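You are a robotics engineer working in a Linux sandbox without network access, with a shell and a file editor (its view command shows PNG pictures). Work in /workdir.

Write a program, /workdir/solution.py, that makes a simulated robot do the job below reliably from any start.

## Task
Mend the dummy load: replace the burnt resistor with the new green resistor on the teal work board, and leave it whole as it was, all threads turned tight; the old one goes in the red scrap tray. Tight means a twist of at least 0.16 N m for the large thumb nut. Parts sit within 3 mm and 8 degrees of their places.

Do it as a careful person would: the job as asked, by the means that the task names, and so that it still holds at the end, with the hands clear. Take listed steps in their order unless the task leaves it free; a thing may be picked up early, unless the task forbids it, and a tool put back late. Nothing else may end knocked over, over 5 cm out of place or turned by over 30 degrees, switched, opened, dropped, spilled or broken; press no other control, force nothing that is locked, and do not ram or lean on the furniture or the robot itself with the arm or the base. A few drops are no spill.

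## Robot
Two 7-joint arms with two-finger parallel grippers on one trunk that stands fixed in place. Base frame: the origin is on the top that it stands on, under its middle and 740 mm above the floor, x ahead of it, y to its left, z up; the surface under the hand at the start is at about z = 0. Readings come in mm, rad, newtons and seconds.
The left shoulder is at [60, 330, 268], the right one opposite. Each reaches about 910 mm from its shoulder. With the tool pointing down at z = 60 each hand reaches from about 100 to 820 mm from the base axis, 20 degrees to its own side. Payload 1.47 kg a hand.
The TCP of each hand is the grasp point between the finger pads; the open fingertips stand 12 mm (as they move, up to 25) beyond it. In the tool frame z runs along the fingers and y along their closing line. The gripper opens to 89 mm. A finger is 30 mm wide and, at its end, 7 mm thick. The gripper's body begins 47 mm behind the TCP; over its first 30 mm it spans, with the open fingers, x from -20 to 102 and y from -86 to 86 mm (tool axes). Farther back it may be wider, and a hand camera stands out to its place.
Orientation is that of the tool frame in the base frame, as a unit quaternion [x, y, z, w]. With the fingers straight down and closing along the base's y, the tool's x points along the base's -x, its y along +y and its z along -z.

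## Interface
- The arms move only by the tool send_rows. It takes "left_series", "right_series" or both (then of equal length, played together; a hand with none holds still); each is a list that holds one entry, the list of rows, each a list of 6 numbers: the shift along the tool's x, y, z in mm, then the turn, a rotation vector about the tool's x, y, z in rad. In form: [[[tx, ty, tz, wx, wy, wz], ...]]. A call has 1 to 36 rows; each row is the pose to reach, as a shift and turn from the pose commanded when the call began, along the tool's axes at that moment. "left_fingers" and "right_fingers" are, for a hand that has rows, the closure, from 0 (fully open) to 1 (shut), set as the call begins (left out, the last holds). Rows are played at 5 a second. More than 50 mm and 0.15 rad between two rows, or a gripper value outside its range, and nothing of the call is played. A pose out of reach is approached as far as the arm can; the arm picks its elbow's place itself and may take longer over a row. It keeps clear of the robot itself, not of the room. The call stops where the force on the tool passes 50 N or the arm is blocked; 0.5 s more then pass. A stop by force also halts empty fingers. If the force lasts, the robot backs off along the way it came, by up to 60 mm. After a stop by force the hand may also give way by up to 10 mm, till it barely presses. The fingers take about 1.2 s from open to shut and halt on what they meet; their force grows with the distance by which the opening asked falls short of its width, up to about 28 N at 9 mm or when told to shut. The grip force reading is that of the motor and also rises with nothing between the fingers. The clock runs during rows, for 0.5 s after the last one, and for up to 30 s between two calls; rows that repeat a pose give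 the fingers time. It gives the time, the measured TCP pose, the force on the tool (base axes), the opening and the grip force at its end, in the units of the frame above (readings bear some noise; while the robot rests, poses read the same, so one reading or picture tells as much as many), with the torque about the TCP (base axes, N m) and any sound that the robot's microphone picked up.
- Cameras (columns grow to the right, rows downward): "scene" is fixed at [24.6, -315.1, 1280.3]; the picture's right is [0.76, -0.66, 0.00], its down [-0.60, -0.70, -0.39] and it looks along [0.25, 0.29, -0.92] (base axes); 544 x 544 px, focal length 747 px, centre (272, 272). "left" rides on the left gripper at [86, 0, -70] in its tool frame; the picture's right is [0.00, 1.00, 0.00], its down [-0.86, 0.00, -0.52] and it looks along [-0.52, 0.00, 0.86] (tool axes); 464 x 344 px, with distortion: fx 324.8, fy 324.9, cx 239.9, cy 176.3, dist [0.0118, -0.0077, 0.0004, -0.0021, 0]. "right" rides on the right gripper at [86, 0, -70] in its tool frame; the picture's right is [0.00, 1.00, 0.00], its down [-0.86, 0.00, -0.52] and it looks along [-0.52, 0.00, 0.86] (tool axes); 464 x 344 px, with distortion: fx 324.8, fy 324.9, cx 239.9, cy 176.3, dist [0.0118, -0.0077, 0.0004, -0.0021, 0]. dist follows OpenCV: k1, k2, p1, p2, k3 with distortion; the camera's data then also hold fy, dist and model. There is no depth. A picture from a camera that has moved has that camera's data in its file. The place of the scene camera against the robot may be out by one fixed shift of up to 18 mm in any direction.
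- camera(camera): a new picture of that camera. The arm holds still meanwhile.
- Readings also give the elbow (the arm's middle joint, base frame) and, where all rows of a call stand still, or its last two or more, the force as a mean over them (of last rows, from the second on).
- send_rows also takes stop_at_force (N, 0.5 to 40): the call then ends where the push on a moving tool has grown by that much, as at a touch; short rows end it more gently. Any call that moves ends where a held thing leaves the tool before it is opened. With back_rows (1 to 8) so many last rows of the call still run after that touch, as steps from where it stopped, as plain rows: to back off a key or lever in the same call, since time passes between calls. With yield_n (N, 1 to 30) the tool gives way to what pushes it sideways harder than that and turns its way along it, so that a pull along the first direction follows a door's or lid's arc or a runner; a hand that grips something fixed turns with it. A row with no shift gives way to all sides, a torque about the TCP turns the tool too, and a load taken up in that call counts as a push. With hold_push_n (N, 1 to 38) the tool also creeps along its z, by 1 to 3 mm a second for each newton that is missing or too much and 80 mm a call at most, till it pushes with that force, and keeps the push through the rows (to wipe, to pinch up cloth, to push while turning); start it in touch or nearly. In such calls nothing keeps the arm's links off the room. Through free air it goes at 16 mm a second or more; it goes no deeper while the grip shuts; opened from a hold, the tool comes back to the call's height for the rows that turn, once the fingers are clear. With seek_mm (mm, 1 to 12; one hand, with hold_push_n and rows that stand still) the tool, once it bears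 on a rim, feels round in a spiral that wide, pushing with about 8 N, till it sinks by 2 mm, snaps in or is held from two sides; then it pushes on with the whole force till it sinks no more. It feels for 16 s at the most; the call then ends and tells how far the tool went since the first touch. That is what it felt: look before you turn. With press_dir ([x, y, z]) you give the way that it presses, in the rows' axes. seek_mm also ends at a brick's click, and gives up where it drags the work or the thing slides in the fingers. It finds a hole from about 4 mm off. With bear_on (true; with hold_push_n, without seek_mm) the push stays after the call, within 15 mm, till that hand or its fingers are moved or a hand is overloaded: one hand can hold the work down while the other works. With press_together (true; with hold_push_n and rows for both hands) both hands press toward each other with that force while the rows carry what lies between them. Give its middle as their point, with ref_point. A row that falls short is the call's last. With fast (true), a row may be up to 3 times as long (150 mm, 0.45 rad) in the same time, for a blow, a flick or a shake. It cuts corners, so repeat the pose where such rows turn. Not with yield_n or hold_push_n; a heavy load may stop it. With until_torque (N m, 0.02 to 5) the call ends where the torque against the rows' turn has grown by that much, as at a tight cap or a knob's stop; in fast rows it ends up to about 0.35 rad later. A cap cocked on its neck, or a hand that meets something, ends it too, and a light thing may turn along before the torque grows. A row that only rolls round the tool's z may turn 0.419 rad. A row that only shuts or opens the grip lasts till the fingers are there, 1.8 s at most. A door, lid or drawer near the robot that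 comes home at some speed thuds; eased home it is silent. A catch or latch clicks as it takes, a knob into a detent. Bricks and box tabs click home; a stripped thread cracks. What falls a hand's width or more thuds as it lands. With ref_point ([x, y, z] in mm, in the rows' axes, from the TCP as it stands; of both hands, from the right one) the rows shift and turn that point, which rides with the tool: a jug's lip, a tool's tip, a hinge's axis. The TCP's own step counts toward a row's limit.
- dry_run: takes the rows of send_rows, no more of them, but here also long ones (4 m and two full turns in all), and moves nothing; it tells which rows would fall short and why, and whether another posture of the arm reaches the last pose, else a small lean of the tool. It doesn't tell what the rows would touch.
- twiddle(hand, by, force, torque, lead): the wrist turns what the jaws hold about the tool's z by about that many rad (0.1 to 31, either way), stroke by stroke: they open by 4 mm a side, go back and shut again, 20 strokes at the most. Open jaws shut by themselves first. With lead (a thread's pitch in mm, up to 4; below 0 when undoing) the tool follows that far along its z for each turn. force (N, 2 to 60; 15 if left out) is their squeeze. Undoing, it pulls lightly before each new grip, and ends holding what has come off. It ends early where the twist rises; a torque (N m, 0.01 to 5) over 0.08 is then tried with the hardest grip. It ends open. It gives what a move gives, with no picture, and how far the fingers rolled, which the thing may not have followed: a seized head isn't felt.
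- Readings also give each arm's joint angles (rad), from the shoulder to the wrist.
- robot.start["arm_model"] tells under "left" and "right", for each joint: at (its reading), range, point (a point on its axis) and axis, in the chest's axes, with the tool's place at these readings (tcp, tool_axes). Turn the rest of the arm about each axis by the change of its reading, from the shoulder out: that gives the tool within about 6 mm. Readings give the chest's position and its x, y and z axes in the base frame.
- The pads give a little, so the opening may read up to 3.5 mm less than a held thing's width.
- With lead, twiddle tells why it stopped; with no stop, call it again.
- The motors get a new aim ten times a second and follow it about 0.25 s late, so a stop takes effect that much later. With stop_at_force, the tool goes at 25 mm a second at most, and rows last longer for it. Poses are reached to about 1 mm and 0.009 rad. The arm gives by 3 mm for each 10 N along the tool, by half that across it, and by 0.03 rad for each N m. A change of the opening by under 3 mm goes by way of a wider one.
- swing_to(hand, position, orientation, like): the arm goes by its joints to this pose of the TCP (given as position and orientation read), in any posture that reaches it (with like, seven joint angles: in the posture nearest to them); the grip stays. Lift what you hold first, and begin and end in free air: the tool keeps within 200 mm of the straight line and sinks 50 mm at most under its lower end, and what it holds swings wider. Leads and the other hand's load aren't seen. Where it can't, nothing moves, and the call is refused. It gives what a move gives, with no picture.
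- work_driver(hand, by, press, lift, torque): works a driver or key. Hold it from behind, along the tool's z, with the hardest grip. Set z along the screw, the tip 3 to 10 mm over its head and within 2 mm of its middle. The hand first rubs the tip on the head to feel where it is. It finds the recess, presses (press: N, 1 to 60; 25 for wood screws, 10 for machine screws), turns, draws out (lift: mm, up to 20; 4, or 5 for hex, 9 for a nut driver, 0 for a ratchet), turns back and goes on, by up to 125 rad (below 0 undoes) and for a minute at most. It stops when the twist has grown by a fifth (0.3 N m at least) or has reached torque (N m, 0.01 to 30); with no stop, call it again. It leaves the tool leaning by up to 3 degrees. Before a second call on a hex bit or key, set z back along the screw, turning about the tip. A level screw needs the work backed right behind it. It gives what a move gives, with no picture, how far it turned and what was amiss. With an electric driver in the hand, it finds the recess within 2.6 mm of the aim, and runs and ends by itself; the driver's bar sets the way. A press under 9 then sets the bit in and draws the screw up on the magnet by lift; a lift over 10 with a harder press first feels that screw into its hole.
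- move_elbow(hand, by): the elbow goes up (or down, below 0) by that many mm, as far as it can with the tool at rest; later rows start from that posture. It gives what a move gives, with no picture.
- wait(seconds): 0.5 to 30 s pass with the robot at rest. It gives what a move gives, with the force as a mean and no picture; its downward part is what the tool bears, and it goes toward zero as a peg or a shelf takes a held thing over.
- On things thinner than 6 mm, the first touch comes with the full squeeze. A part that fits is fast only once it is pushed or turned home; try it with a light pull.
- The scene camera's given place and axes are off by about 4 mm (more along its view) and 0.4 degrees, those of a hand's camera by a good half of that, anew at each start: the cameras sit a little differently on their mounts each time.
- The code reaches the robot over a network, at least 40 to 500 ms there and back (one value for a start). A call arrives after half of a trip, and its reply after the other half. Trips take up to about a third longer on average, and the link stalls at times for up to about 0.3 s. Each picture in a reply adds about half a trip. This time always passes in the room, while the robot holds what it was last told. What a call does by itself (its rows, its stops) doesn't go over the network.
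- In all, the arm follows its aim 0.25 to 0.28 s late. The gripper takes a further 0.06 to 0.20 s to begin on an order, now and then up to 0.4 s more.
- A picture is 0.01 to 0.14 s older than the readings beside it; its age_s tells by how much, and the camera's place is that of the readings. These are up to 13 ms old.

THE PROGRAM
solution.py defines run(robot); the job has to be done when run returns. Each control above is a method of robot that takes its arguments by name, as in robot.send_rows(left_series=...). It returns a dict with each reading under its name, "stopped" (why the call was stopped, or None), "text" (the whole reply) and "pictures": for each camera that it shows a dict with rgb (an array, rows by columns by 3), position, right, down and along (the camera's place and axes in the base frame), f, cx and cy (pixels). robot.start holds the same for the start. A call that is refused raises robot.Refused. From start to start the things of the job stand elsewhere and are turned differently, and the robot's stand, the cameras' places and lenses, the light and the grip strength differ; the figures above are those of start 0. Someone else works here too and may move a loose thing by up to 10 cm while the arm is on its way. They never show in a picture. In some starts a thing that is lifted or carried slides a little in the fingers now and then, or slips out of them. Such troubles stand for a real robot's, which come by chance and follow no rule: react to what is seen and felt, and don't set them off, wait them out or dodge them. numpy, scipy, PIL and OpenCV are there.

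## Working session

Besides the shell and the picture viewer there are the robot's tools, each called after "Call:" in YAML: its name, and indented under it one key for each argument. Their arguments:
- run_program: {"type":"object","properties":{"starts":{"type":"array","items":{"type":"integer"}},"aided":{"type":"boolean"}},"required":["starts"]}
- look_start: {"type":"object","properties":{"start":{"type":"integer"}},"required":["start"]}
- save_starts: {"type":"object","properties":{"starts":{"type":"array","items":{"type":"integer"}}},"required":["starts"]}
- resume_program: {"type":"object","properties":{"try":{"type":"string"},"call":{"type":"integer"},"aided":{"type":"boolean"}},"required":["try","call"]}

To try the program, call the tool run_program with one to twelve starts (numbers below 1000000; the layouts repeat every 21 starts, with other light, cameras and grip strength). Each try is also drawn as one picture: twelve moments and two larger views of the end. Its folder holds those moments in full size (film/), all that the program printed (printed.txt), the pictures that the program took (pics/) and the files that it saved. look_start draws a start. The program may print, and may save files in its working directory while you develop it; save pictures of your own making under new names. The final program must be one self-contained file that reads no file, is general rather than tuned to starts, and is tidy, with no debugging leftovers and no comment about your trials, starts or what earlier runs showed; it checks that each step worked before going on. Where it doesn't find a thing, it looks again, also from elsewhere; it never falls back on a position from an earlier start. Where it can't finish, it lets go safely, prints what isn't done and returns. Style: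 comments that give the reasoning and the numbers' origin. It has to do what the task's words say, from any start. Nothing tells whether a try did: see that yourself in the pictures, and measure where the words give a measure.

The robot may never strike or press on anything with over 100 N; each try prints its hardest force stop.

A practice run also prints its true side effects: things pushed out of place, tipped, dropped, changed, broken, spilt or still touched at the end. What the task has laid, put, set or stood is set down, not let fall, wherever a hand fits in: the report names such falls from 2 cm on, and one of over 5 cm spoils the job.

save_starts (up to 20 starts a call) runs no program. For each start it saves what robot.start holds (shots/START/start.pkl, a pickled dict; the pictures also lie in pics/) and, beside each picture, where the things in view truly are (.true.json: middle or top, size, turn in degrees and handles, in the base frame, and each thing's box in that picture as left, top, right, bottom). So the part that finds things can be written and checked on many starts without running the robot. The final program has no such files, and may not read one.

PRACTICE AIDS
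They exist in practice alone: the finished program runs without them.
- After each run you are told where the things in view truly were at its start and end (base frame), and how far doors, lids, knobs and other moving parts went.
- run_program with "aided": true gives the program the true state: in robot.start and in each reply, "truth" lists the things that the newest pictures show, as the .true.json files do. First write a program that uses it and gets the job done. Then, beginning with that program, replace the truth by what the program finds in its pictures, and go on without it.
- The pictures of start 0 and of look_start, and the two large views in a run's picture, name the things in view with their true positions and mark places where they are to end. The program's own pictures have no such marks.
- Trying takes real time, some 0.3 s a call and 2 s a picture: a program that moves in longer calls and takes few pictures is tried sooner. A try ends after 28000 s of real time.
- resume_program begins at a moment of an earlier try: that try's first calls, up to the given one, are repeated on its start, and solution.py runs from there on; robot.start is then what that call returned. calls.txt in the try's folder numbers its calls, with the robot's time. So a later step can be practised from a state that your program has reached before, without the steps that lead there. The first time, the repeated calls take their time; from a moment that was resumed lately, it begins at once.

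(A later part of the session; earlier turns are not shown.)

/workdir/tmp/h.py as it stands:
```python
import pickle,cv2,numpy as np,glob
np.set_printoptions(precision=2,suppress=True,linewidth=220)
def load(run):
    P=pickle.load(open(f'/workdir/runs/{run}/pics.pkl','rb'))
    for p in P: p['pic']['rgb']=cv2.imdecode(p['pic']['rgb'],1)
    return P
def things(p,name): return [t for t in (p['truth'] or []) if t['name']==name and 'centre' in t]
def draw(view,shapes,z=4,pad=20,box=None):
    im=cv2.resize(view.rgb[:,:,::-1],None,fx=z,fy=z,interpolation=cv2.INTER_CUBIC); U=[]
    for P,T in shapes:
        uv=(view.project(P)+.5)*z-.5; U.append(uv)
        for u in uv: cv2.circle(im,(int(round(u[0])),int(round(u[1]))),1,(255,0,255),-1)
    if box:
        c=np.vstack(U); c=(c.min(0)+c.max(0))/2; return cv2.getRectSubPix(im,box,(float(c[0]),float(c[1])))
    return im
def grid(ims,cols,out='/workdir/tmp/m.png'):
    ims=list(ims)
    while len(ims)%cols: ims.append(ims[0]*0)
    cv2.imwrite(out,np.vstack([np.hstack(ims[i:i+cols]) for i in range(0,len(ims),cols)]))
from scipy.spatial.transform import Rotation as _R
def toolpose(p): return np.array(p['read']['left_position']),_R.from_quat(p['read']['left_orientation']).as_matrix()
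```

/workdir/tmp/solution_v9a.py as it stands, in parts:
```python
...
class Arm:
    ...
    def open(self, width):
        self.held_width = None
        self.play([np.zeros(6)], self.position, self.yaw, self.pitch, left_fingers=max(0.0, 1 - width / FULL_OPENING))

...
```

```bash
cd /workdir; cat src/d_bench.py
```

```text
# ---------------------------------------------------------------------------------------------
# The bench: where the parts are, and where there is room
# ---------------------------------------------------------------------------------------------

NUT_HOME = COVER_TOP + NUT.stand          # height of a nut's middle when it is screwed down,
NUT_LOOSE = NUT_HOME + THREAD_LENGTH      # and when it only rests on the start of the thread
LOOKOUT = 450.0                           # from this height the camera sees the board's whole depth

FINGER_REACH = 25.0  # of the tips beyond the TCP, when the fingers are nearly shut
PAD = 18.0           # round parts are held this far beyond the TCP, so that the tips clear the board
CLEARANCE = 22.0     # the fingers open by this much more than what they take
STEP = np.pi / 12    # between the yaws, and between the pitches, that are considered
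PITCHES = STEP * np.arange(-3, 5)  # they span over a quarter turn, enough to stand a fallen part up

# offset: of the TCP from the part's middle; width: of the part between the fingers; axis: the
# part's, toward the end that is to be its top; rights: whether it has room to right a fallen part.
Grasp = namedtuple("Grasp", "offset yaw pitch width axis rights")


class Part:
    """A thing of the job. `sure` is the share of its outline that a close look must confirm.

    Upright, it is gripped across `width`, with the TCP `grip` mm above its pose's centre.
    """

    def __init__(self, name, kind, sure, width=0.0, grip=0.0):
        self.name, self.kind, self.sure, self.width, self.grip = name, kind, sure, width, grip
        self.pose = None  # as last seen
        self.missed = []  # grasps that did not work where it is now

    def block(self):
        """(pose, plan size, top) of a box round it."""
        kind, (centre, axis) = self.kind, self.pose
        top = centre[2] + (kind.height(-axis) if isinstance(kind, Round) else 0)
        return Pose(centre, level(heading(axis))), kind.plan(axis), top


def covers(pose, size, place):
    offset = (place - pose.centre) @ turn(heading(pose.axis) * UP)
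    return bool(np.all(np.abs(offset[:2]) < np.array(size) / 2))


def spread(*spans):
    """Points that fill a box, at most 10 mm apart."""
    ticks = [np.linspace(low, high, int(np.ceil((high - low) / 10)) + 1) for low, high in spans]
    return np.stack(np.meshgrid(*ticks), -1).reshape(-1, len(spans))


def footprint(kind, axis):
    """Points that fill a part's plan, about its middle."""
    length, width = kind.plan(axis)
    return spread((-length / 2, length / 2), (-width / 2, width / 2), (0, 0)) @ turn(heading(axis) * UP).T


@functools.cache
def hand_points(opening):
    """Points on the lower faces of the hand, in the tool frame."""
    finger = opening / 2
    boxes = [(-15, 15, finger + 8, FINGER_REACH, 4), (-15, 15, finger + 12, 4, -18),  # fingers
             (-17, 17, finger + 32, -18, -43),                                        # knuckles
             (-20, 102, 86, -43, -73), (-50, 102, 86, -73, -110),                     # body and camera
             (-55, 55, 55, -110, -215), (-112, 112, 60, -215, -290)]                  # wrist
    return np.vstack([spread(xs, (-side, side), zs) for back, front, side, low, high in boxes
                      for xs, zs in (((back, front), (low, low)), ((back, back), (high, low)),
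                                     ((front, front), (high, low)))])


def opening_for(grasp):
    return min(grasp.width + CLEARANCE, FULL_OPENING)


def sight_line(place, eye):
    return np.linspace(place, eye, 15)[2:]


def in_range(place):
    return 140 < gap(place, SHOULDER) < 720


def swing_limit(pitch):
    """Of the wrist. With the hand nearly flat, the forearm only stays well up near its middle."""
    return WRIST_SWING + 0.3 if pitch < 0.6 else 0.9


def underhang(part, grip, pitch):
    """How far the hand, at that pitch, reaches below the part that it holds."""
    axes = tool_axes(0, pitch)
    return -((hand_points(round(part.width + CLEARANCE)) - grip.centre) @ axes[2]).min() - part.kind.height(axes @ grip.axis)


def set_downs(part, grip):
    """(flaw, pitch, tilt at rest) of the ways to set down a part that is held so, the best first.

    The pitch is chosen to leave it as near upright as may be, and near one of its rests.
    """
    if isinstance(part.kind, Oblong):
        return [(0.0, 0.0, np.pi / 2 * (part.kind is COVER_ON_SIDE))]
    ways, upright = [], np.arctan2(grip.axis[0], -grip.axis[2])
    for pitch in np.clip(PITCHES + wrap(24 * upright) / 24, PITCHES[0], PITCHES[-1]).round(2):
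        axis, fall = tool_axes(0, pitch) @ grip.axis, max(0, underhang(part, grip, pitch))
        rest = tilt_of(part.kind.settled(axis))
        if fall < 8:
            ways.append((30 * rest + 20 * abs(tilt_of(axis) - rest) + fall + 2 * abs(pitch), pitch, rest))
    return sorted(ways)


def quarter_turn(place, yaw, thickness):
    """Aims that turn the cover, 10 mm over the board, from flat along that yaw onto its forward end.

    Flat, it is `thickness` mm high. The TCP is 10 mm in from its upper face, and 50 mm back from
    its middle: that keeps the flat hand over the things round the board when the cover is on end.
    """
    aims = []
    for angle in np.linspace(0, np.pi / 2, 4):
        sine, cosine = np.sin(angle), np.cos(angle)
        middle = at_height(place, BOARD_TOP + 10 + (COVER_ON_END.stand * sine + thickness * cosine) / 2)
        face, back = cosine * UP + sine * level(yaw), sine * UP - cosine * level(yaw)
        aims.append(np.r_[middle + (thickness / 2 - 10) * face + 50 * back, yaw, np.pi / 4 - angle])
    return np.array(aims)


class Bench:
    """Finds the parts with the hand camera and keeps track of them."""

    def __init__(self, arm):
        self.arm = arm
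        self.load = Part("dummy load", SHUT_LOAD, sure=0.45)
        self.tray = Part("scrap tray", TRAY, sure=0.35)
        self.cover = Part("cover", COVER, sure=0.55, width=46, grip=1)
        self.nuts = [Part(f"{which} nut", NUT, sure=0.5, width=25, grip=18) for which in ("first", "second")]
        self.new = Part("new resistor", RESISTOR, sure=0.45, width=19, grip=35)
        self.burnt = Part("burnt resistor", BURNT, sure=0.55, width=19, grip=35)
        self.socket = None  # the burnt resistor's, as an offset along the load
        self.chart = None
        self.rests = {}     # after a fall: the cover's likely pose, for each way that it may rest
        self.crown = 1      # on its side: whether its closed top is to the left (1) or right (-1)

    # Places on the load

    def on_load(self, offset, z):
        return at_height(self.load.pose.centre + offset * self.load.pose.axis, z)

    def seat(self, socket):
        return Pose(self.on_load(socket, BASE_TOP + RESISTOR.stand), UP)

    def in_socket(self, part):
        return (part in (self.new, self.burnt) and self.socket is not None and part.pose is not None
                and np.linalg.norm(part.pose.centre - self.seat(self.socket).centre) < 6)

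    def in_tray(self, part):
        """Standing or lying in it. If the tray slopes off the board, it may topple onto the rim."""
        on_rim = not part.kind.upright(part.pose.axis) and part.block()[2] > self.tray.block()[2] + 8
        return self.floor_under(part, part.pose.centre) == TRAY_FLOOR and not on_rim

    def stud_under(self, part, pose):
        """The stud that the part must be on at this pose, if any."""
        on_top = part in self.nuts and pose.centre[2] > COVER_TOP and pose.axis[2] > 0.9
        return next((stud for stud in STUDS if on_top and gap(self.on_load(stud, 0), pose.centre) < 10), None)

    def occupant(self, view, socket):
        """RESISTOR, BURNT or None: a good one shows its green side, the burnt one a brown cap."""
        seat = self.seat(socket)
        if view.match(RESISTOR, seat) > 0.45:
            return RESISTOR
        cap = arc(seat.centre + RESISTOR.stand * UP, UP, level(0), 5.0, 12)[0]
        return BURNT if view.has("brown", cap).mean() > 0.5 else None

    # The first look round

    def survey(self, scene):
        """Chart the board, find the load, the tray and the new resistor, and calibrate."""
        middle = self.board_in(scene)
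        for _ in range(3):
            views = [self.arm.look_down(eye) for eye in self.lookouts(middle)[:3]]
            board = np.vstack([view.tint[teal(view.tint)] for view in views])
            if not len(board):
                middle = self.board_in(self.arm.robot.camera(camera="scene")["pictures"]["scene"])
                continue
            self.arm.board_tint = np.median(board, 0)
            for view in views:
                view.board_tint = self.arm.board_tint
            self.chart = Chart(views, middle)
            if gap(self.chart.middle, middle) < 60:
                break
            middle = self.chart.middle
        if self.chart is None:
            raise Trouble("the teal board is not in sight")
        self.pick_out(self.load, views)
        self.calibrate(views)
        self.chart.explain(self.load.pose, np.add(BASE_SIZE, (2 * PLUG, 0)))
        for part in (self.tray, self.new):
            self.pick_out(part, views)
            self.chart.explain(*part.block()[:2])

    def board_in(self, scene):
        """The board's middle by the scene camera, which is good to some cm; else below the hand."""
        view = View(scene, np.array(scene["position"], float),
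                    np.array([scene["right"], scene["down"], scene["along"]], float).T)
        mask = cv2.morphologyEx(teal(view.tint).astype(np.uint8), cv2.MORPH_OPEN, np.ones((5, 5), np.uint8))
        if np.count_nonzero(mask) < 1000:
            return at_height(self.arm.position, BOARD_TOP)
        points = view.on_level(np.argwhere(mask)[:, ::-1], BOARD_TOP)
        return np.percentile(points, [2, 98], axis=0).mean(0)  # the arms hide some of it

    @staticmethod
    def lookouts(middle):
        """Camera places; the first three see past the fingers to every spot on the board."""
        shifts = [(-20, 150), (-20, 0), (-20, -150), (120, -230), (120, 0), (120, 230), (-90, 80), (-90, -200)]
        return [at_height(middle[:2] + shift, LOOKOUT) for shift in shifts]

    def pick_out(self, part, views):
        found = [entry for view in views for entry in self.candidates(part, view)]
        if found:
            self.note(part, max(found, key=lambda entry: entry[0])[1])
        else:
            self.find(part)

    def calibrate(self, views):
        """See both nuts from far, near and four sides: that fixes camera and load to 0.4 mm."""
        for _ in range(2):
            views = views + [self.arm.look_down(self.on_load(0, STUD_TIP + 200))]
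            for yaw in np.linspace(1, -1, 4) * WRIST_SWING:
                self.arm.move(self.on_load(0, 175), outward(self.load.pose.centre) + yaw, 0.0)
                views.append(self.arm.look())
            marks = []
            for view in views:
                for guess in sightings(view, NUT, [COVER_TOP]):
                    stud = self.stud_under(self.nuts[0], guess)
                    if stud is not None:
                        pose, support = fit(view, NUT.outline, guess, (3, 3, 0))
                        if support > 0.6:
                            marks.append((view, STUDS.index(stud), view.project(pose.centre)))
            if len(marks) >= 9:
                break
            views = []
            self.find(self.load)
        else:
            raise Trouble("the two thumb nuts are not to be seen on the load")
        spots = self.arm.calibrate(marks, np.array([self.on_load(stud, NUT_HOME) for stud in STUDS]))
        self.load.pose = Pose(at_height(spots.mean(0), COVER_TOP), unit(spots[1] - spots[0]))
        self.cover.pose = self.load.pose
        for nut, spot in zip(self.nuts, spots):
            nut.pose = Pose(spot, UP)

    # Finding a part

    def floor_under(self, part, place):
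        """Height of what would bear the part there; None among the clutter beside the board."""
        if part is self.tray:
            return BOARD_TOP
        if part is not self.load:
            if part is not self.cover and covers(self.cover.pose, COVER.size, place):
                return self.cover.pose.centre[2]
            if covers(self.load.pose, BASE_SIZE, place):
                return BASE_TOP
            if covers(self.tray.pose, TRAY.size, place):
                return TRAY_FLOOR
        cell = self.chart.cell(place)
        return BOARD_TOP if self.chart.board[cell] else None if self.chart.clutter[cell] else 0.0

    def astray(self, part, pose):
        """Off the board. There it may lean on something, so its tilt and height are not sure."""
        return not self.floor_under(part, pose.centre)

    def twins(self, part):
        """Middles of the things that look just like the part."""
        if part in self.nuts:
            return [nut.pose.centre for nut in self.nuts if nut is not part and nut.pose]
        if part is self.new and self.socket is not None:
            return [self.seat(socket).centre for socket in SOCKETS if socket != self.socket]
        return []

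    def candidates(self, part, view, guesses=()):
        """(score, pose, support) for each place where the view may show the part, best first."""
        def is_twin(place):
            sight = unit(place - view.eye)
            return any(np.linalg.norm(np.cross(twin - view.eye, sight)) < 12 for twin in self.twins(part))

        def may_rest(place, floor):
            round_about = place + 8 * np.array([level(quarter * np.pi / 2) for quarter in range(4)])
            return any(self.floor_under(part, spot) == floor for spot in round_about) and not is_twin(place)

        kind = part.kind
        floors = {0.0, BOARD_TOP, TRAY_FLOOR, BASE_TOP, self.cover.pose.centre[2] if self.cover.pose else 0.0}
        guesses = [*guesses, *sightings(view, kind, floors, may_rest)[:8]]
        fits = [fit(view, kind.outline, guess, (4, 4, 0), (0, 0, 12 if isinstance(kind, Round) else 3))
                for guess in guesses]
        if part.width and not any(support >= part.sure for _, support in fits):  # it may be propped up
            fits += [fit(view, kind.outline, guess, (4, 4, 8), (8, 8, 8), reaches=(12, 8, 6, 4, 3, 2, 2))
                     for guess in guesses[:4]]
        found = []
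        for pose, support in fits:
            match = view.match(kind, pose)
            in_view = view.shows(view.project(pose.centre), margin=15)
            if in_view and match > max(0.45, part.sure) and not is_twin(pose.centre):
                # Of poses that fit alike, the likelier is upright and rests on what is under it.
                upright = abs(pose.axis[2]) > 0.999
                borne = (round(pose.centre[2] - kind.height(pose.axis)) == self.floor_under(part, pose.centre)
                         and pose.axis @ kind.settled(pose.axis) > 0.999)
                # A nut on its head fits both ways up about as well; an upright one half as well inverted.
< truncated lines 303-354 >
...4):
            before = part.pose.centre
            yaw = self.view_yaw(part)
            if misses:
                yaw -= np.copysign(2.0, yaw - outward(before))
            over = at_height(before, max(TRAVEL, arm.position[2]) if arm.held_width else TRAVEL)
            arm.travel(over + 20 * (part is self.cover) * level(yaw), yaw)  # so that both its ends show
            view = arm.look()
            if not self.recognise(part, view):
                misses += 1
                if misses == 2:
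                    break
            elif gap(before, part.pose.centre) < 15:
                if self.stud_under(part, part.pose) is not None:
                    self.follow_stud(part, view)
                return view
        return None

    def follow_stud(self, nut, view):
        """Place a nut on its stud by a second view: twisting it may turn the load about the other stud."""
        arm, stud = self.arm, self.stud_under(nut, nut.pose)
        arm.move(yaw=arm.yaw - np.copysign(WRIST_SWING, arm.yaw - outward(nut.pose.centre)))
        normals, levels = [], []
        for view in (view, arm.look()):
            seen = [pose.centre for _, pose, support in self.candidates(nut, view, [nut.pose])
                    if support >= nut.sure and self.stud_under(nut, pose) == stud]
            if not seen:
                return
            normals.append(np.cross(np.eye(3), unit(seen[0] - view.eye)))  # of planes through its line of sight
            levels.append(normals[-1] @ view.eye)
        place = np.linalg.lstsq(np.vstack(normals), np.hstack(levels), rcond=None)[0]
        nut.pose = Pose(at_height(place, np.clip(place[2], NUT_HOME, NUT_LOOSE)), UP)
        place = at_height(place, self.load.pose.centre[2])
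        axis = unit(stud * (place - self.on_load(-stud, place[2])))
        self.load.pose = Pose(place - stud * axis, axis)

    def find(self, part):
        """Look where the part was, then at the load, then all over. Returns the view of it."""
        if part.pose and not self.in_socket(part):
            stud, view = self.stud_under(part, part.pose), self.confirm(part)
            if view and stud in (None, self.stud_under(part, part.pose)):
                return view
        last = part.pose
        if isinstance(part.kind, Round):  # it may be in the load, or have been moved with it
            view = self.find(self.load)
            if self.socket is not None and self.occupant(view, self.socket) is part.kind:
                part.pose = self.seat(self.socket)
                return view
        nearby = [at_height(last.centre, 330)] if last else []
        for eye in nearby + self.lookouts(self.chart.middle):
            tried = []
            for _, pose, _ in self.candidates(part, self.arm.look_down(eye)):
                if in_range(pose.centre) and len(tried) < 3 and all(gap(pose.centre, place) > 30 for place in tried):
                    tried.append(pose.centre)
                    self.note(part, pose)
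                    if view := self.confirm(part):
                        return view
                    part.pose = last
        raise Trouble(f"the {part.name} is nowhere to be seen")

    def expect_cover(self, place, axes):
        """The cover is about to be sought near that place, as any of these kinds, each with its axis."""
        self.rests = {kind: Pose(at_height(place, BOARD_TOP + kind.stand), axis) for kind, axis in axes.items()}
        self.cover.pose = self.rests[self.cover.kind]

    def find_dropped_cover(self):
        """Tell in which of its likely ways the cover rests; the last, upright, is left if none is plain."""
        cover = self.cover
        self.rests[cover.kind] = cover.pose

        def shows_it(eye, least):
            view = self.arm.look_down(eye)
            for cover.kind, cover.pose in self.rests.items():
                found = self.candidates(cover, view, [cover.pose])
                if found and found[0][2] > least and in_range(found[0][1].centre):
                    self.note(cover, found[0][1])
                    return True
            return False

        # From right above, the true shape has about 0.9 of its outline confirmed, a wrong one under 0.7.
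        for eye in [at_height(cover.pose.centre, 330), *self.lookouts(self.chart.middle)]:
            if shows_it(eye, 0.3) and shows_it(at_height(cover.pose.centre, 330), 0.8):
                break
        cover.width = cover.kind.size[1]

    def find_crown(self):
        """Look at the cover on its side from 145 mm aside: an open side shows the lower wall's vents."""
        centre, axis = self.cover.pose
        left = unit(np.cross(UP, axis))
        side = np.copysign(1, left @ (self.chart.middle - centre))  # there is no leaflet on that side
        place = at_height(centre + 145 * side * left, TRAVEL)
        self.arm.travel(place, nearest_yaw(heading(axis), place))
        _, support = fit(self.arm.look(), lambda eye, pose: Wall.vents(pose, [2 * side]),
                         Pose(centre - (COVER_ON_SIDE.stand - 2) * UP, axis), (2, 2, 0), reaches=(4, 3, 2, 2))
        self.crown = -side if support > 0.7 else side  # chance alone confirms up to 0.5

    def take_stock(self, part):
        """Look again at the loose things round the part: one may have been moved into the way."""
        for other in (self.tray, self.cover, self.new, *self.nuts):
            if other is not part and not self.in_socket(other) and gap(other.pose.centre, part.pose.centre) < 300:
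                with contextlib.suppress(Trouble):
                    self.find(other)

    # Room for the hand

    def blocks(self, but):
        """The known things but one, as (pose, plan size, top)."""
        def post(offset, width, top):
            return Pose(self.on_load(offset, top), self.load.pose.axis), (width, width), top

        tray, load, loose = self.tray.pose, self.load.pose, (self.new, self.burnt, self.cover, *self.nuts)
        return [self.tray.block(), (tray, np.subtract(TRAY.size, 12), TRAY_FLOOR),
                (load, np.add(BASE_SIZE, (2 * PLUG, 0)), BASE_TOP),
                *(post(socket, 27, SOCKET_RIM) for socket in SOCKETS),
                *(post(socket, 19, BASE_TOP + RESISTOR.length) for socket in SOCKETS if socket != self.socket),
                *(part.block() for part in loose if part.pose and part is not but),
                *(post(stud, 7, STUD_TIP) for stud in STUDS)]

    def fixed_yaw(self, part):
        """The yaw for a part that leaves no choice, else None."""
        centre, axis = part.pose
        if part is self.cover:
            return within_wrist(heading(axis), centre)
        if part is self.tray or self.in_socket(part):  # in the load the fingers only fit across the row
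            return nearest_yaw(heading(axis if part is self.tray else self.load.pose.axis), centre)
        return outward(centre) if self.stud_under(part, part.pose) is not None else None

    def view_yaw(self, part):
        if part is self.load:  # from its side, where its resistors do not hide each other
            return nearest_yaw(heading(part.pose.axis) + np.pi / 2, part.pose.centre)
        grasps = self.grasps(part)
        return (self.in_reach(part.pose, grasps[:12]) or grasps[0]).yaw

    def holds(self, part, pose):
        """(grasp, flaw) for each way to take a loose round part, whatever stands round it."""
        kind, (centre, axis) = part.kind, pose
        pitches, ends = PITCHES, [axis, -axis] if kind.reversible else [axis]
        if kind.upright(axis):
            pitches, ends = [0.0], [UP]
        yaws = within_wrist(heading(axis) + STEP * np.arange(24), centre)
        for yaw, pitch, end, aside in itertools.product(yaws, pitches, ends, (0, -10, 10)):
            swing, axes = abs(yaw - outward(centre)), tool_axes(yaw, pitch)
            # The fingers close on its flanks or on its ends, and either way they may be a little askew.
            slant = np.arcsin(min(1, abs(end @ axes[:, 1])))
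            endwise, askew = slant > np.pi / 4, min(slant, np.pi / 2 - slant)
            if swing > swing_limit(pitch) or askew > min(0.55, 18 / kind.length):
                continue
            grip = Pose([aside, 0, PAD] - (0 if endwise else part.grip - PAD) * end @ axes, end @ axes)
            lift = max(0, underhang(part, grip, pitch) + 2)  # that keeps the hand 2 mm off the floor
            if lift > 7:
                continue
            grip = Pose(grip.centre + lift * -UP @ axes, grip.axis)
            across = grip.axis[[0, 2, 1]]
            flaw = 1.5 * lift + 1.2 * abs(aside) + 3 * swing + 4 * abs(pitch) + 20 * askew + 5 * endwise
            chores, _, rest = set_downs(part, grip)[0]
            grasp = Grasp(-axes @ grip.centre, yaw, pitch, kind.height(across) + kind.height(-across), end,
                          rights=rest < min(map(tilt_of, ends)) - 0.3)
            yield grasp, flaw + chores * (endwise or part is not self.burnt)  # scrap need not stand

    def grasps(self, part, pose=None):
        """The ways to take the part, best first: clear of other things, and with it in sight."""
        if pose is None:
            pose, yaw = part.pose, self.fixed_yaw(part)
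            if yaw is not None:
                return [Grasp(part.grip * UP, yaw, 0.0, part.width, pose.axis if part is self.cover else UP, False)]
        room, rated = self.chart.room(self.blocks(part), self.astray(part, pose)), []
        for grasp, flaw in self.holds(part, pose):
            tcp, axes = pose.centre + grasp.offset, tool_axes(grasp.yaw, grasp.pitch)
            hand = room(tcp + hand_points(round(opening_for(grasp))) @ axes.T)
            sight = room(sight_line(pose.centre, tcp + axes @ CAMERA_PLACE))
            missed = sum(abs(grasp.yaw - old.yaw) + abs(grasp.pitch - old.pitch) < 0.5 for old in part.missed)
            cramped = 15 * (4 - hand) if hand < 4 else 0  # from the first cell on, that outweighs all else
            merit = min(hand, 20) - cramped + 0.5 * np.clip(sight, -5, 15) - flaw - 20 * missed
            rated.append((merit, grasp._replace(rights=grasp.rights and not cramped)))
        return [grasp for _, grasp in sorted(rated, key=lambda entry: -entry[0])]

    def in_reach(self, pose, grasps):
        return next((grasp for grasp in grasps
                     if self.arm.reaches(pose.centre + grasp.offset, grasp.yaw, grasp.pitch)), None)

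    def cover_turns(self, pose):
        """The aims that put the cover from its side on an end, if it can be stood up there.

        They end with its closed top facing ahead, so that the second turn goes back the same way.
        """
        centre, axis = pose
        yaw = nearest_yaw(heading(axis), centre)
        facing = yaw - self.crown * np.sign(axis @ level(yaw)) * np.pi / 2
        first, faced = (quarter_turn(centre, towards, COVER_ON_SIDE.stand) for towards in (yaw, facing))
        aims = np.vstack([first, faced[-1], quarter_turn(centre, yaw, COVER.stand)]) - np.r_[10 * UP, 0, 0]
        hand = np.vstack([aim[:3] + hand_points(FULL_OPENING) @ tool_axes(*aim[3:]).T for aim in aims])
        foot = at_height(centre, BOARD_TOP + 0.5) + footprint(COVER_ON_SIDE, axis)
        wrist, blocks = aims[0, :3] - WRIST_BACK * tool_axes(*aims[0, 3:])[:, 2], self.blocks(self.cover)
        if (abs(yaw - outward(centre)) < swing_limit(np.pi / 4) + 0.35 and gap(wrist, SHOULDER) > WRIST_RANGE[0]
                and self.chart.room(blocks)(foot) > 0 and self.chart.room(blocks, off_board=True)(hand) > 3
                and all(self.arm.reaches(aim[:3], *aim[3:]) for aim in aims[[0, 3, 4]])):
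            return [*first, faced[-1]]
        return None

    def spots(self, part, grip, pitch):
        """(pose, yaw) for each spot to lay the part at, the roomiest and handiest first.

        grip is its pose in the tool frame, and pitch the hand's when it lets go.
        """
        kind, axes, blocks = part.kind, tool_axes(0, pitch), self.blocks(part)
        axis = kind.settled(axes @ grip.axis)
        if part in self.nuts and self.socket is None and kind.upright(axis):  # keep the cover its room
            for pose, _ in self.spots(self.cover, Pose(self.cover.grip * UP, level(0)), 0.0)[:1]:
                blocks.append((pose, COVER.size, pose.centre[2]))
        room = self.chart.room(blocks)

        # All as seen from the board under the part's middle, at yaw 0.
        middle = (BOARD_TOP + kind.height(axis)) * UP
        points = np.vstack([hand_points(round(part.width + CLEARANCE)), sight_line(grip.centre, CAMERA_PLACE)])
        hand = middle + (points - grip.centre) @ axes.T
        foot = footprint(kind, axis) + 0.5 * UP

        places, spots = self.chart.places, []
        places = places[(gap(places, SHOULDER) > 280) & (gap(places, SHOULDER) < 660)]
        for yaw in heading(self.load.pose.axis) + np.pi / 4 * np.arange(8):
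            swing = np.abs(wrap(yaw - heading((places - SHOULDER).T)))
            wrist = gap(places - WRIST_BACK * np.sin(pitch) * level(yaw), SHOULDER)
            handy = (swing < swing_limit(pitch)) & (wrist > WRIST_RANGE[0]) & (wrist < WRIST_RANGE[1])
            near = places[handy]
            for_hand, for_foot = (room(near[:, None] + shape @ turn(yaw * UP).T) for shape in (hand, foot))
            # Well away from the other things it neither hides them nor is in the way of taking them.
            merit = (np.minimum(for_hand, 25) + 0.4 * np.minimum(for_foot, 60) - 2 * swing[handy]
                     - 0.03 * gap(near, self.load.pose.centre) - 0.3 * np.maximum(gap(near, SHOULDER) - 570, 0))
            fits = np.minimum(for_hand, for_foot) > 3
            spots += [(score, Pose(place + middle, turn(yaw * UP) @ axis), within_wrist(yaw, place))
                      for score, place in zip(merit[fits], near[fits])]
        # Spots next to a better one are left out: if that will not do, neither will they.
        distinct = {}
        for _, pose, yaw in sorted(spots, key=lambda spot: -spot[0]):
            distinct.setdefault((*pose.centre[:2] // 48, round(yaw, 1)), (pose, yaw))
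        return list(distinct.values())

    def spot(self, part, grip):
        """(pose, yaw, pitch) for setting the part down: upright, or else where it can be righted."""
        def can_right(pose):
            if part is self.cover:
                return self.cover_turns(pose)
            return self.in_reach(pose, [grasp for grasp in self.grasps(part, pose) if grasp.rights][:3])

        for _, pitch, rest in set_downs(part, grip):
            spots = self.spots(part, grip, pitch)
            promising = (spot for spot in spots if rest and can_right(spot[0]))
            for pose, yaw in itertools.chain(promising, spots):
                if self.arm.reaches(pose.centre - tool_axes(yaw, pitch) @ grip.centre, yaw, pitch):
                    return pose, yaw, pitch
        raise Trouble(f"there is no free spot in reach for the {part.name}")
```

```bash
cd /workdir; ls runs/044_start57/pics | head -100 | tr '\n' ' '; echo; ls runs/044_start55/pics | head -80 | tr '\n' ' '; grep -n -B2 -A40 "^class Wall" src/b_vision.py; grep -n -A22 "def look_down" src/c_arm.py; cat src/z_dev.py | head -60
```

```text
000_left.json 000_left.png 000_right.json 000_right.png 000_scene.json 000_scene.png 005_left.json 005_left.png 007_left.json 007_left.png 010_left.json 010_left.png 012_left.json 012_left.png 015_left.json 015_left.png 017_left.json 017_left.png 020_left.json 020_left.png 022_left.json 022_left.png 030_left.json 030_left.png 033_left.json 033_left.png 039_left.json 039_left.png 042_left.json 042_left.png 114_left.json 114_left.png 120_left.json 120_left.png 122_left.json 122_left.png 128_left.json 128_left.png 131_left.json 131_left.png 197_left.json 197_left.png 199_left.json 199_left.png 204_left.json 204_left.png 210_left.json 210_left.png 212_left.json 212_left.png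 230_left.json 230_left.png 238_left.json 238_left.png 243_left.json 243_left.png 245_left.json 245_left.png 247_left.json 247_left.png 250_left.json 250_left.png 255_left.json 255_left.png 258_left.json 258_left.png 275_left.json 275_left.png 279_left.json 279_left.png 281_left.json 281_left.png 283_left.json 283_left.png 305_left.json 305_left.png 307_left.json 307_left.png 322_left.json 322_left.png 324_left.json 324_left.png 326_left.json 326_left.png 328_left.json 328_left.png 330_left.json 330_left.png 333_left.json 333_left.png 336_left.json 336_left.png 339_left.json 339_left.png 343_left.json 343_left.png 346_left.json 346_left.png 348_left.json 348_left.png 
000_left.json 000_left.png 000_right.json 000_right.png 000_scene.json 000_scene.png 005_left.json 005_left.png 007_left.json 007_left.png 010_left.json 010_left.png 012_left.json 012_left.png 015_left.json 015_left.png 017_left.json 017_left.png 020_left.json 020_left.png 022_left.json 022_left.png 030_left.json 030_left.png 033_left.json 033_left.png 039_left.json 039_left.png 042_left.json 042_left.png 112_left.json 112_left.png 118_left.json 118_left.png 120_left.json 120_left.png 126_left.json 126_left.png 129_left.json 129_left.png 189_left.json 189_left.png 191_left.json 191_left.png 197_left.json 197_left.png 199_left.json 199_left.png 224_left.json 224_left.png 226_left.json 226_left.png 231_left.json 231_left.png 236_left.json 236_left.png 239_left.json 239_left.png 255_left.json 255_left.png 263_left.json 263_left.png 268_left.json 268_left.png 270_left.json 270_left.png 272_left.json 272_left.png 274_left.json 274_left.png 276_left.json 276_left.png 278_left.json 278_left.png 280_left.json 280_left.png 282_left.json 282_left.png 285_left.json 285_left.png 365-
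366-
367:class Wall(Oblong):
368-    """The cover on its side, known by its 15 by 5 vents, which are 10 and 11 mm apart."""
369-
370-    thinnest = 15
371-
372-    @staticmethod
373-    def vents(pose, rows):
374-        across = unit(np.cross(UP, pose.axis))
375-        points, tangents = arc(pose.centre, np.cross(pose.axis, across), pose.axis, 3.0, 8)
376-        return [(points + 10 * column * pose.axis + 11 * row * across, tangents)
377-                for column in range(-7, 8) for row in rows]
378-
379-    def layers(self, eye, pose):
380-        return [(1, rectangle(pose, (146, 50)))]
381-
382-    def outline(self, eye, pose):
383-        return sides(pose, self.size) + self.vents(pose, range(-2, 3))
384-
385-
386-class OpenLoad(Oblong):
387-    """The black base, known best by its four brass sockets and the caps above them."""
388-
389-    def circles(self, pose, offset):
390-        centre = pose.centre + offset * pose.axis
391-        return [arc(at_height(centre, SOCKET_RIM), UP, pose.axis, 13.5, 24),
392-                arc(centre + RESISTOR.length * UP, UP, pose.axis, RESISTOR.radius, 24)]
393-
394-    def layers(self, eye, pose):
395-        hidden = [(0, np.vstack([points for points, _ in self.circles(pose, offset)])) for offset in SOCKETS]
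396-        return super().layers(eye, pose) + hidden
397-
398-    def outline(self, eye, pose):
399-        return [circle for offset in SOCKETS for circle in self.circles(pose, offset)]
400-
401-
402-NUT = Nut("brass", radius=12.5, length=9.2)
403-RESISTOR = Round("green", radius=9.3, length=64.0, band=46.0)
404-BURNT = Round("burnt", radius=9.3, length=64.0)
405-COVER = Oblong("silver", size=(164.0, 46.0), stand=70.0, holes=STUDS)  # its sides only mirror the board
406-COVER_ON_SIDE = Wall("vents", size=(164.0, 70.0), stand=46.0)
407-COVER_ON_END = Oblong("silver", size=(70.0, 46.0), stand=164.0)
194:    def look_down(self, eye, yaw=0.0):
195-        """A picture from that place, with the camera pointing straight down."""
196-        self.travel(eye - tool_axes(yaw, CAMERA_TILT) @ CAMERA_PLACE, yaw, CAMERA_TILT)
197-        return self.look()
198-
199-    def calibrate(self, marks, spots):
200-        """Find the camera's true mount from (view, number, pixel) sightings of fixed spots.
201-
202-        The spots' heights are known; their rough places are refined with it and returned.
203-        """
204-        def misses(x):
205-            self.mount = x[:6]
206-            spots[:, :2] = x[6:].reshape(-1, 2)
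207-            for view, _, _ in marks:
208-                view.eye, view.axes = self.camera_pose(*view.tool)
209-            seen = [view.project(spots[number]) - pixel for view, number, pixel in marks]
210-            # Outlines are good to 0.3 px; the mount is given to about 2.5 mm and 0.005 rad.
211-            return np.r_[np.ravel(seen) / 0.3, x[:3] / 2.5, x[3:6] / 0.005]
212-
213-        start = np.r_[np.zeros(6), spots[:, :2].ravel()]
214-        misses(least_squares(misses, start, x_scale="jac", loss="soft_l1", f_scale=3).x)
215-        return spots


# ======== practice only: logging wrapper ========
import pickle, time, traceback
np.set_printoptions(precision=1, suppress=True, linewidth=250)
_run = run
LOG = None
SPY = None
def log(*a):
    print(*a, file=LOG, flush=True)
class Spy:
    def __init__(s, robot):
        s.r = robot; s.Refused = robot.Refused; s.start = robot.start; s.last = robot.start; s.pics = []; s.truth = robot.start.get('truth'); s.n = 0; s.hook = None; s.t0 = time.time()
    def __getattr__(s, name):
        def call(**k):
            if s.hook: k = s.hook(name, k) or k
            s.n += 1
            if s.last['time_s'] > 1000 or time.time() - s.t0 > 1200: raise RuntimeError('time limit')
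            try: r = getattr(s.r, name)(**k)
            except s.Refused as e:
                log('REFUSED', name, e); raise
            if r.get('truth'): s.truth = r['truth']
            if name == 'camera':
                p = dict(r['pictures'][k['camera']]); p['rgb'] = cv2.imencode('.png', p['rgb'])[1]
                tag = '>'.join(f.name for f in traceback.extract_stack()[:-1] if f.name not in ('run', '<lambda>', 'look', 'bring', 'w', '<listcomp>', '<module>') and 'solution' in f.filename)
                s.pics.append(dict(tag=tag, pic=p, truth=r.get('truth'), read={a: v for a, v in s.last.items() if a.startswith('left') or a == 'time_s'}))
                log('PIC', len(s.pics) - 1, tag)
            elif 'left_position' in r:
                s.last = r
                o = {a: (round(b, 2) if isinstance(b, float) else b) for a, b in k.items() if 'series' not in a and a not in ('position', 'orientation', 'like')}
                R = Rotation.from_quat(r['left_orientation']).as_matrix()
                extra = [l for l in r['text'].split('\n') if not l.startswith(('right', 'chest', 'left_', 'time_s', 'left joints', 'stops so'))]
                log('#%d t%.1f' % (s.n, r['time_s']), name, o, 'p', np.array(r['left_position']), 'yaw %.0f' % np.degrees(heading(R[:, 0])), 'q3 %.1f q7 %.1f' % (r['left_joint angles'][2], r['left_joint angles'][6]), 'F', np.array(r['left_wrist_force']), 'Tz', r['left_wrist_torque'][2], 'w', r['left_width'], extra or '')
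            return r
        return call
NAMES = {'nut': 'large thumb nut', 'cover': 'vented cover', 'new': 'green resistor', 'burnt': 'burnt resistor', 'tray': 'red scrap tray', 'load': 'dummy load base'}
def true_near(part, c):
    name = [v for k, v in NAMES.items() if k in part.name][0]
    T = [t for t in (SPY.truth or []) if t['name'] == name and 'centre' in t]
    if not T: return 'no truth'
    t = min(T, key=lambda t: gap(t['centre'], c)); dz = {'large thumb nut': 2.4, 'vented cover': 35, 'red scrap tray': 13}.get(name, 0)
    if name == 'large thumb nut': dz *= np.cos(np.radians(t.get('tilt', 0)))
    return 'err %s tilt %s' % (c - np.array(t['centre']) - dz * UP, t.get('tilt'))
def after(cls, name, note):
    f = getattr(cls, name)
    def w(self, *a, **k):
        try: r = f(self, *a, **k)
        except (Setback, Trouble) as e:
            log('  !!', name, repr(e)); raise
        note(self, r, *a); return r
    setattr(cls, name, w)
after(Bench, 'candidates', lambda b, r, part, *a: log('  cand', part.name, [('%.2f/%.2f' % (sc / max(su, 1e-6), su), p.centre.round(1).tolist(), p.axis.round(2).tolist()) for sc, p, su in r[:3]], true_near(part, r[0][1].centre) if r else ''))
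after(Bench, 'spot', lambda b, r, part, g: log('  spot', part.name, r[0].centre, r[0].axis.round(2).tolist(), 'yaw %.0f pitch %.0f' % (np.degrees(r[1]), np.degrees(r[2]))))
after(Job, 'reach_for', lambda j, g, part: log('  grasp', part.name, part.pose.centre, part.pose.axis.round(2).tolist(), 'off', g.offset, 'yaw %.0f pitch %.0f w %.0f' % (*np.degrees([g.yaw, g.pitch]), g.width), g.rights, true_near(part, part.pose.centre)))
after(Bench, 'calibrate', lambda b, r, v: log('  mount', b.arm.mount[:3], b.arm.mount[3:] * 1000, [true_near(n, n.pose.centre) for n in b.nuts]))
after(Bench, 'follow_stud', lambda b, r, part, v: log('  follow', part.pose.centre, true_near(part, part.pose.centre), b.load.pose.centre, b.load.pose.axis.round(3).tolist()))
after(Job, 'measure_grip', lambda j, r, part: log('  grip', j.grip.centre, true_near(part, j.arm.measured()[0] + j.arm.measured()[1] @ j.grip.centre)))
for _n in ('pick_up', 'lay_down', 'insert', 'reach_for', 'put_in_tray', 'screw_on'):
    after(Job, _n, lambda j, r, part, *a, _n=_n: log('== t%.0f' % SPY.last['time_s'], _n, part.name))
_init = Job.__init__
```

```bash
cd /workdir; ls runs/044_start57 runs/044_start55; python3 - <<'E'
import pickle,glob,cv2,numpy as np
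def get(s,i):
    f=glob.glob(f'runs/044_start{s}/*.pkl')[0]; P=pickle.load(open(f,'rb'))
    P=P if isinstance(P,list) else P['pics']
    print(s,i,P[i]['tag']); return cv2.imdecode(P[i]['pic']['rgb'],1)[:,:,::-1]
ims=[get(57,26),get(57,33),get(55,29),get(55,37),get(52,33),get(57,36)]
cv2.imwrite('tmp/m044.png',np.vstack([np.hstack(ims[:3]),np.hstack(ims[3:])]))
E
ls tmp/*.py | tr '\n' ' '
```

```text
runs/044_start55:
calls.txt
film
film.png
log.txt
pics
pics.pkl
printed.txt
solution.py
state.pkl

runs/044_start57:
calls.txt
film
film.png
log.txt
pics
pics.pkl
printed.txt
solution.py
state.pkl
tmp/aided1.py tmp/bp.py tmp/dump.py tmp/e40.py tmp/e41.py tmp/e42.py tmp/e43.py tmp/e60.py tmp/e61.py tmp/e62.py tmp/e70.py tmp/ed.py tmp/fk.py tmp/h.py tmp/h2.py tmp/h3.py tmp/lg.py tmp/lib0.py tmp/lib1.py tmp/lib2.py tmp/mkres.py tmp/mont.py tmp/p9.py tmp/park.py tmp/slides.py tmp/solution_v7.py tmp/solution_v8.py tmp/solution_v9a.py tmp/summ.py tmp/t1.py tmp/t10.py tmp/t11.py tmp/t12.py tmp/t13.py tmp/t14.py tmp/t15.py tmp/t16.py tmp/t17.py tmp/t2.py tmp/t20.py tmp/t21.py tmp/t22.py tmp/t23.py tmp/t24.py tmp/t25.py tmp/t26.py tmp/t27.py tmp/t28.py tmp/t29.py tmp/t3.py tmp/t30.py tmp/t31.py tmp/t32.py tmp/t33.py tmp/t34.py tmp/t35.py tmp/t36.py tmp/t37.py tmp/t38.py tmp/t39.py tmp/t4.py tmp/t41.py tmp/t42.py tmp/t5.py tmp/t50.py tmp/t51.py tmp/t6.py tmp/t60.py tmp/t61.py tmp/t62.py tmp/t7.py tmp/t70.py tmp/t71.py tmp/t72.py tmp/t8.py tmp/t80.py tmp/t81.py tmp/t9.py tmp/t90.py tmp/t91.py tmp/t92.py tmp/t93.py tmp/t94.py tmp/t95.py tmp/vis0.py Traceback (most recent call last):
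  File "<stdin>", line 6, in <module>
  File "<stdin>", line 4, in get
TypeError: tuple indices must be integers or slices, not str
```

View /workdir/tmp/m044.png

```text
The path /workdir/tmp/m044.png does not exist. Please provide a valid path.
```

```bash
cd /workdir; tail -16 src/z_dev.py; cat tmp/t95.py | head -40; python3 - <<'E'
import pickle,glob,cv2,numpy as np
def get(s,i):
    P=pickle.load(open(f'runs/044_start{s}/pics.pkl','rb'))
    P=[x for x in P if isinstance(x,list)][0]
    print(s,i,P[i]['tag']); return cv2.imdecode(P[i]['pic']['rgb'],1)[:,:,::-1]
ims=[get(57,26),get(57,33),get(55,29),get(55,37),get(52,33),get(57,36)]
cv2.imwrite('tmp/m044.png',np.vstack([np.hstack(ims[:3]),np.hstack(ims[3:])]))
E
```

```text
    after(Job, _n, lambda j, r, part, *a, _n=_n: log('== t%.0f' % SPY.last['time_s'], _n, part.name))
_init = Job.__init__
def _i(self, robot):
    _init(self, robot); SPY.job = self
Job.__init__ = _i
def run(robot):
    global LOG, SPY
    LOG = open('log.txt', 'w'); SPY = Spy(robot); t0 = time.time()
    if 'inject' in globals(): inject(SPY)
    try: globals().get('practice', _run)(SPY)
    except Exception as e:
        traceback.print_exc(file=LOG); print('CRASH', repr(e))
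    finally:
        b = SPY.job.bench
        pickle.dump(SPY.pics, open('pics.pkl', 'wb')); pickle.dump((SPY.job.arm.mount, SPY.job.arm.board_tint, b.chart and vars(b.chart)), open('state.pkl', 'wb'))
        print('wall %.0f sim %.0f pics %d' % (time.time() - t0, SPY.last['time_s'], len(SPY.pics))); LOG.close()
from h3 import *
ims=[]
for run,ns,pose in (('040_start1',(33,35,36,37),Pose(np.array([471.5,58.6,55]),level(np.radians(88)))),('040_start3',(24,25,26,27),Pose(np.array([273.2,380,55]),level(np.radians(46))))):
    P=load(run); mount,bt,_=pickle.load(open(f'/workdir/runs/{run}/state.pkl','rb'))
    for n in ns:
        v=mkview(P[n],mount,bt); m=v.mask('vents'); im=v.rgb[:,:,::-1].copy(); im[m]=im[m]*0.6+[100,0,100]
        ims.append(cv2.resize(im,None,fx=.75,fy=.75))
        p,s=fit(v,COVER_ON_SIDE.outline,pose,(4,4,0),(0,0,3))
        print(run,n,'match %.2f support %.2f'%(v.match(COVER_ON_SIDE,p),s),p.centre,[round(float(fit(v,lambda e,q:Wall.vents(q,[2*side]),Pose(p.centre-44*UP,p.axis),(2,2,0),reaches=(4,3,2,2))[1]),2) for side in (1,-1)])
grid(ims,4)Traceback (most recent call last):
  File "<stdin>", line 6, in <module>
  File "<stdin>", line 4, in get
IndexError: list index out of range
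```

View /workdir/tmp/m044.png

```text
The path /workdir/tmp/m044.png does not exist. Please provide a valid path.
```

```bash
cd /workdir; cat tmp/h3.py tmp/h2.py | head -60; python3 - <<'E'
import pickle,glob,cv2,numpy as np
def get(s,i):
    P=pickle.load(open(f'runs/044_start{s}/pics.pkl','rb'))
    print(s,i,P[i]['tag']); return cv2.imdecode(P[i]['pic']['rgb'],1)[:,:,::-1]
ims=[get(57,26),get(57,33),get(55,29),get(55,37),get(52,33),get(57,36)]
cv2.imwrite('tmp/m044.png',np.vstack([np.hstack(ims[:3]),np.hstack(ims[3:])]))
E
```

```text
import sys; sys.path.insert(0,'/workdir/tmp')
from h import *
exec(''.join(open('/workdir/src/'+f).read() for f in 'a_head.py b_vision.py c_arm.py d_bench.py e_job.py'.split()))
def mkview(p,mount,bt):
    t,R=toolpose(p); v=View(p['pic'],t+R@(CAMERA_PLACE+mount[:3]),R@turn(mount[3:])@CAMERA_AXES,bt); v.tool=t,R; v.rgb=p["pic"]["rgb"]; return v
import sys; sys.path.insert(0,'/workdir/tmp')
from h import *
exec(open('/workdir/src/a_head.py').read()+open('/workdir/src/b_vision.py').read())
CA=turn([0,-np.arctan2(0.5171,0.8559),0])@np.array([[0,-1,0],[1,0,0],[0,0,1.]])
def mkview(p,mount,bt):
    t,R=toolpose(p); v=View(p['pic'],t+R@(np.array([86,0,-70])+mount[:3]),R@turn(mount[3:]/1000)@CA,bt); v.tool=t,R; v.rgb=p["pic"]["rgb"]; return v
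def setup(run):
    P=load(run); t=tints(P[0]['pic']['rgb']); bt=np.median(t[teal(t)],0)
    C=[p for p in P if p['tag'] in('cal','survey')]
    nuts=sorted([np.array(t['centre'],float) for t in things(C[2],'large thumb nut')],key=lambda p:p[1]); obs=[]
    for p in C:
        v=mkview(p,np.zeros(6),bt)
        for m,pose,f in sightings(v,NUT,[103]):
            if m<0.55 or pose.axis[2]<0.5: continue
            k=int(np.argmin([gap(pose.centre,n) for n in nuts]))
            if gap(pose.centre,nuts[k])>10: continue
            pose,q=fit(v,NUT.outline,pose,(3,3,0))
            if q>0.6: obs.append((v,k,v.project(pose.centre)))
    def res(x):
        r=[]
        for v,k,uv in obs:
            t,R=v.tool; v.eye=t+R@(np.array([86,0,-70])+x[:3]); v.axes=R@turn(x[3:6]/1000)@CA
            r.append((v.project(np.r_[x[6+2*k:8+2*k],112.4])-uv)/0.3)
        return np.r_[np.ravel(r),x[:3]/2.5,x[3:6]/5]
    o=least_squares(res,np.r_[np.zeros(6),nuts[0][:2],nuts[1][:2]]); x=o.x
    return P,x[:6],bt,(len(obs),x[6:8]-nuts[0][:2],x[8:]-nuts[1][:2])
57 26 practice>right_cover>find_crown
57 33 practice>right_cover>find_crown
55 29 practice>right_cover>find_dropped_cover>shows_it>look_down
55 37 practice>right_cover>find_dropped_cover>shows_it>look_down
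52 33 practice>right_cover>find_crown
57 36 practice>right_cover>find_dropped_cover>shows_it>look_down
```

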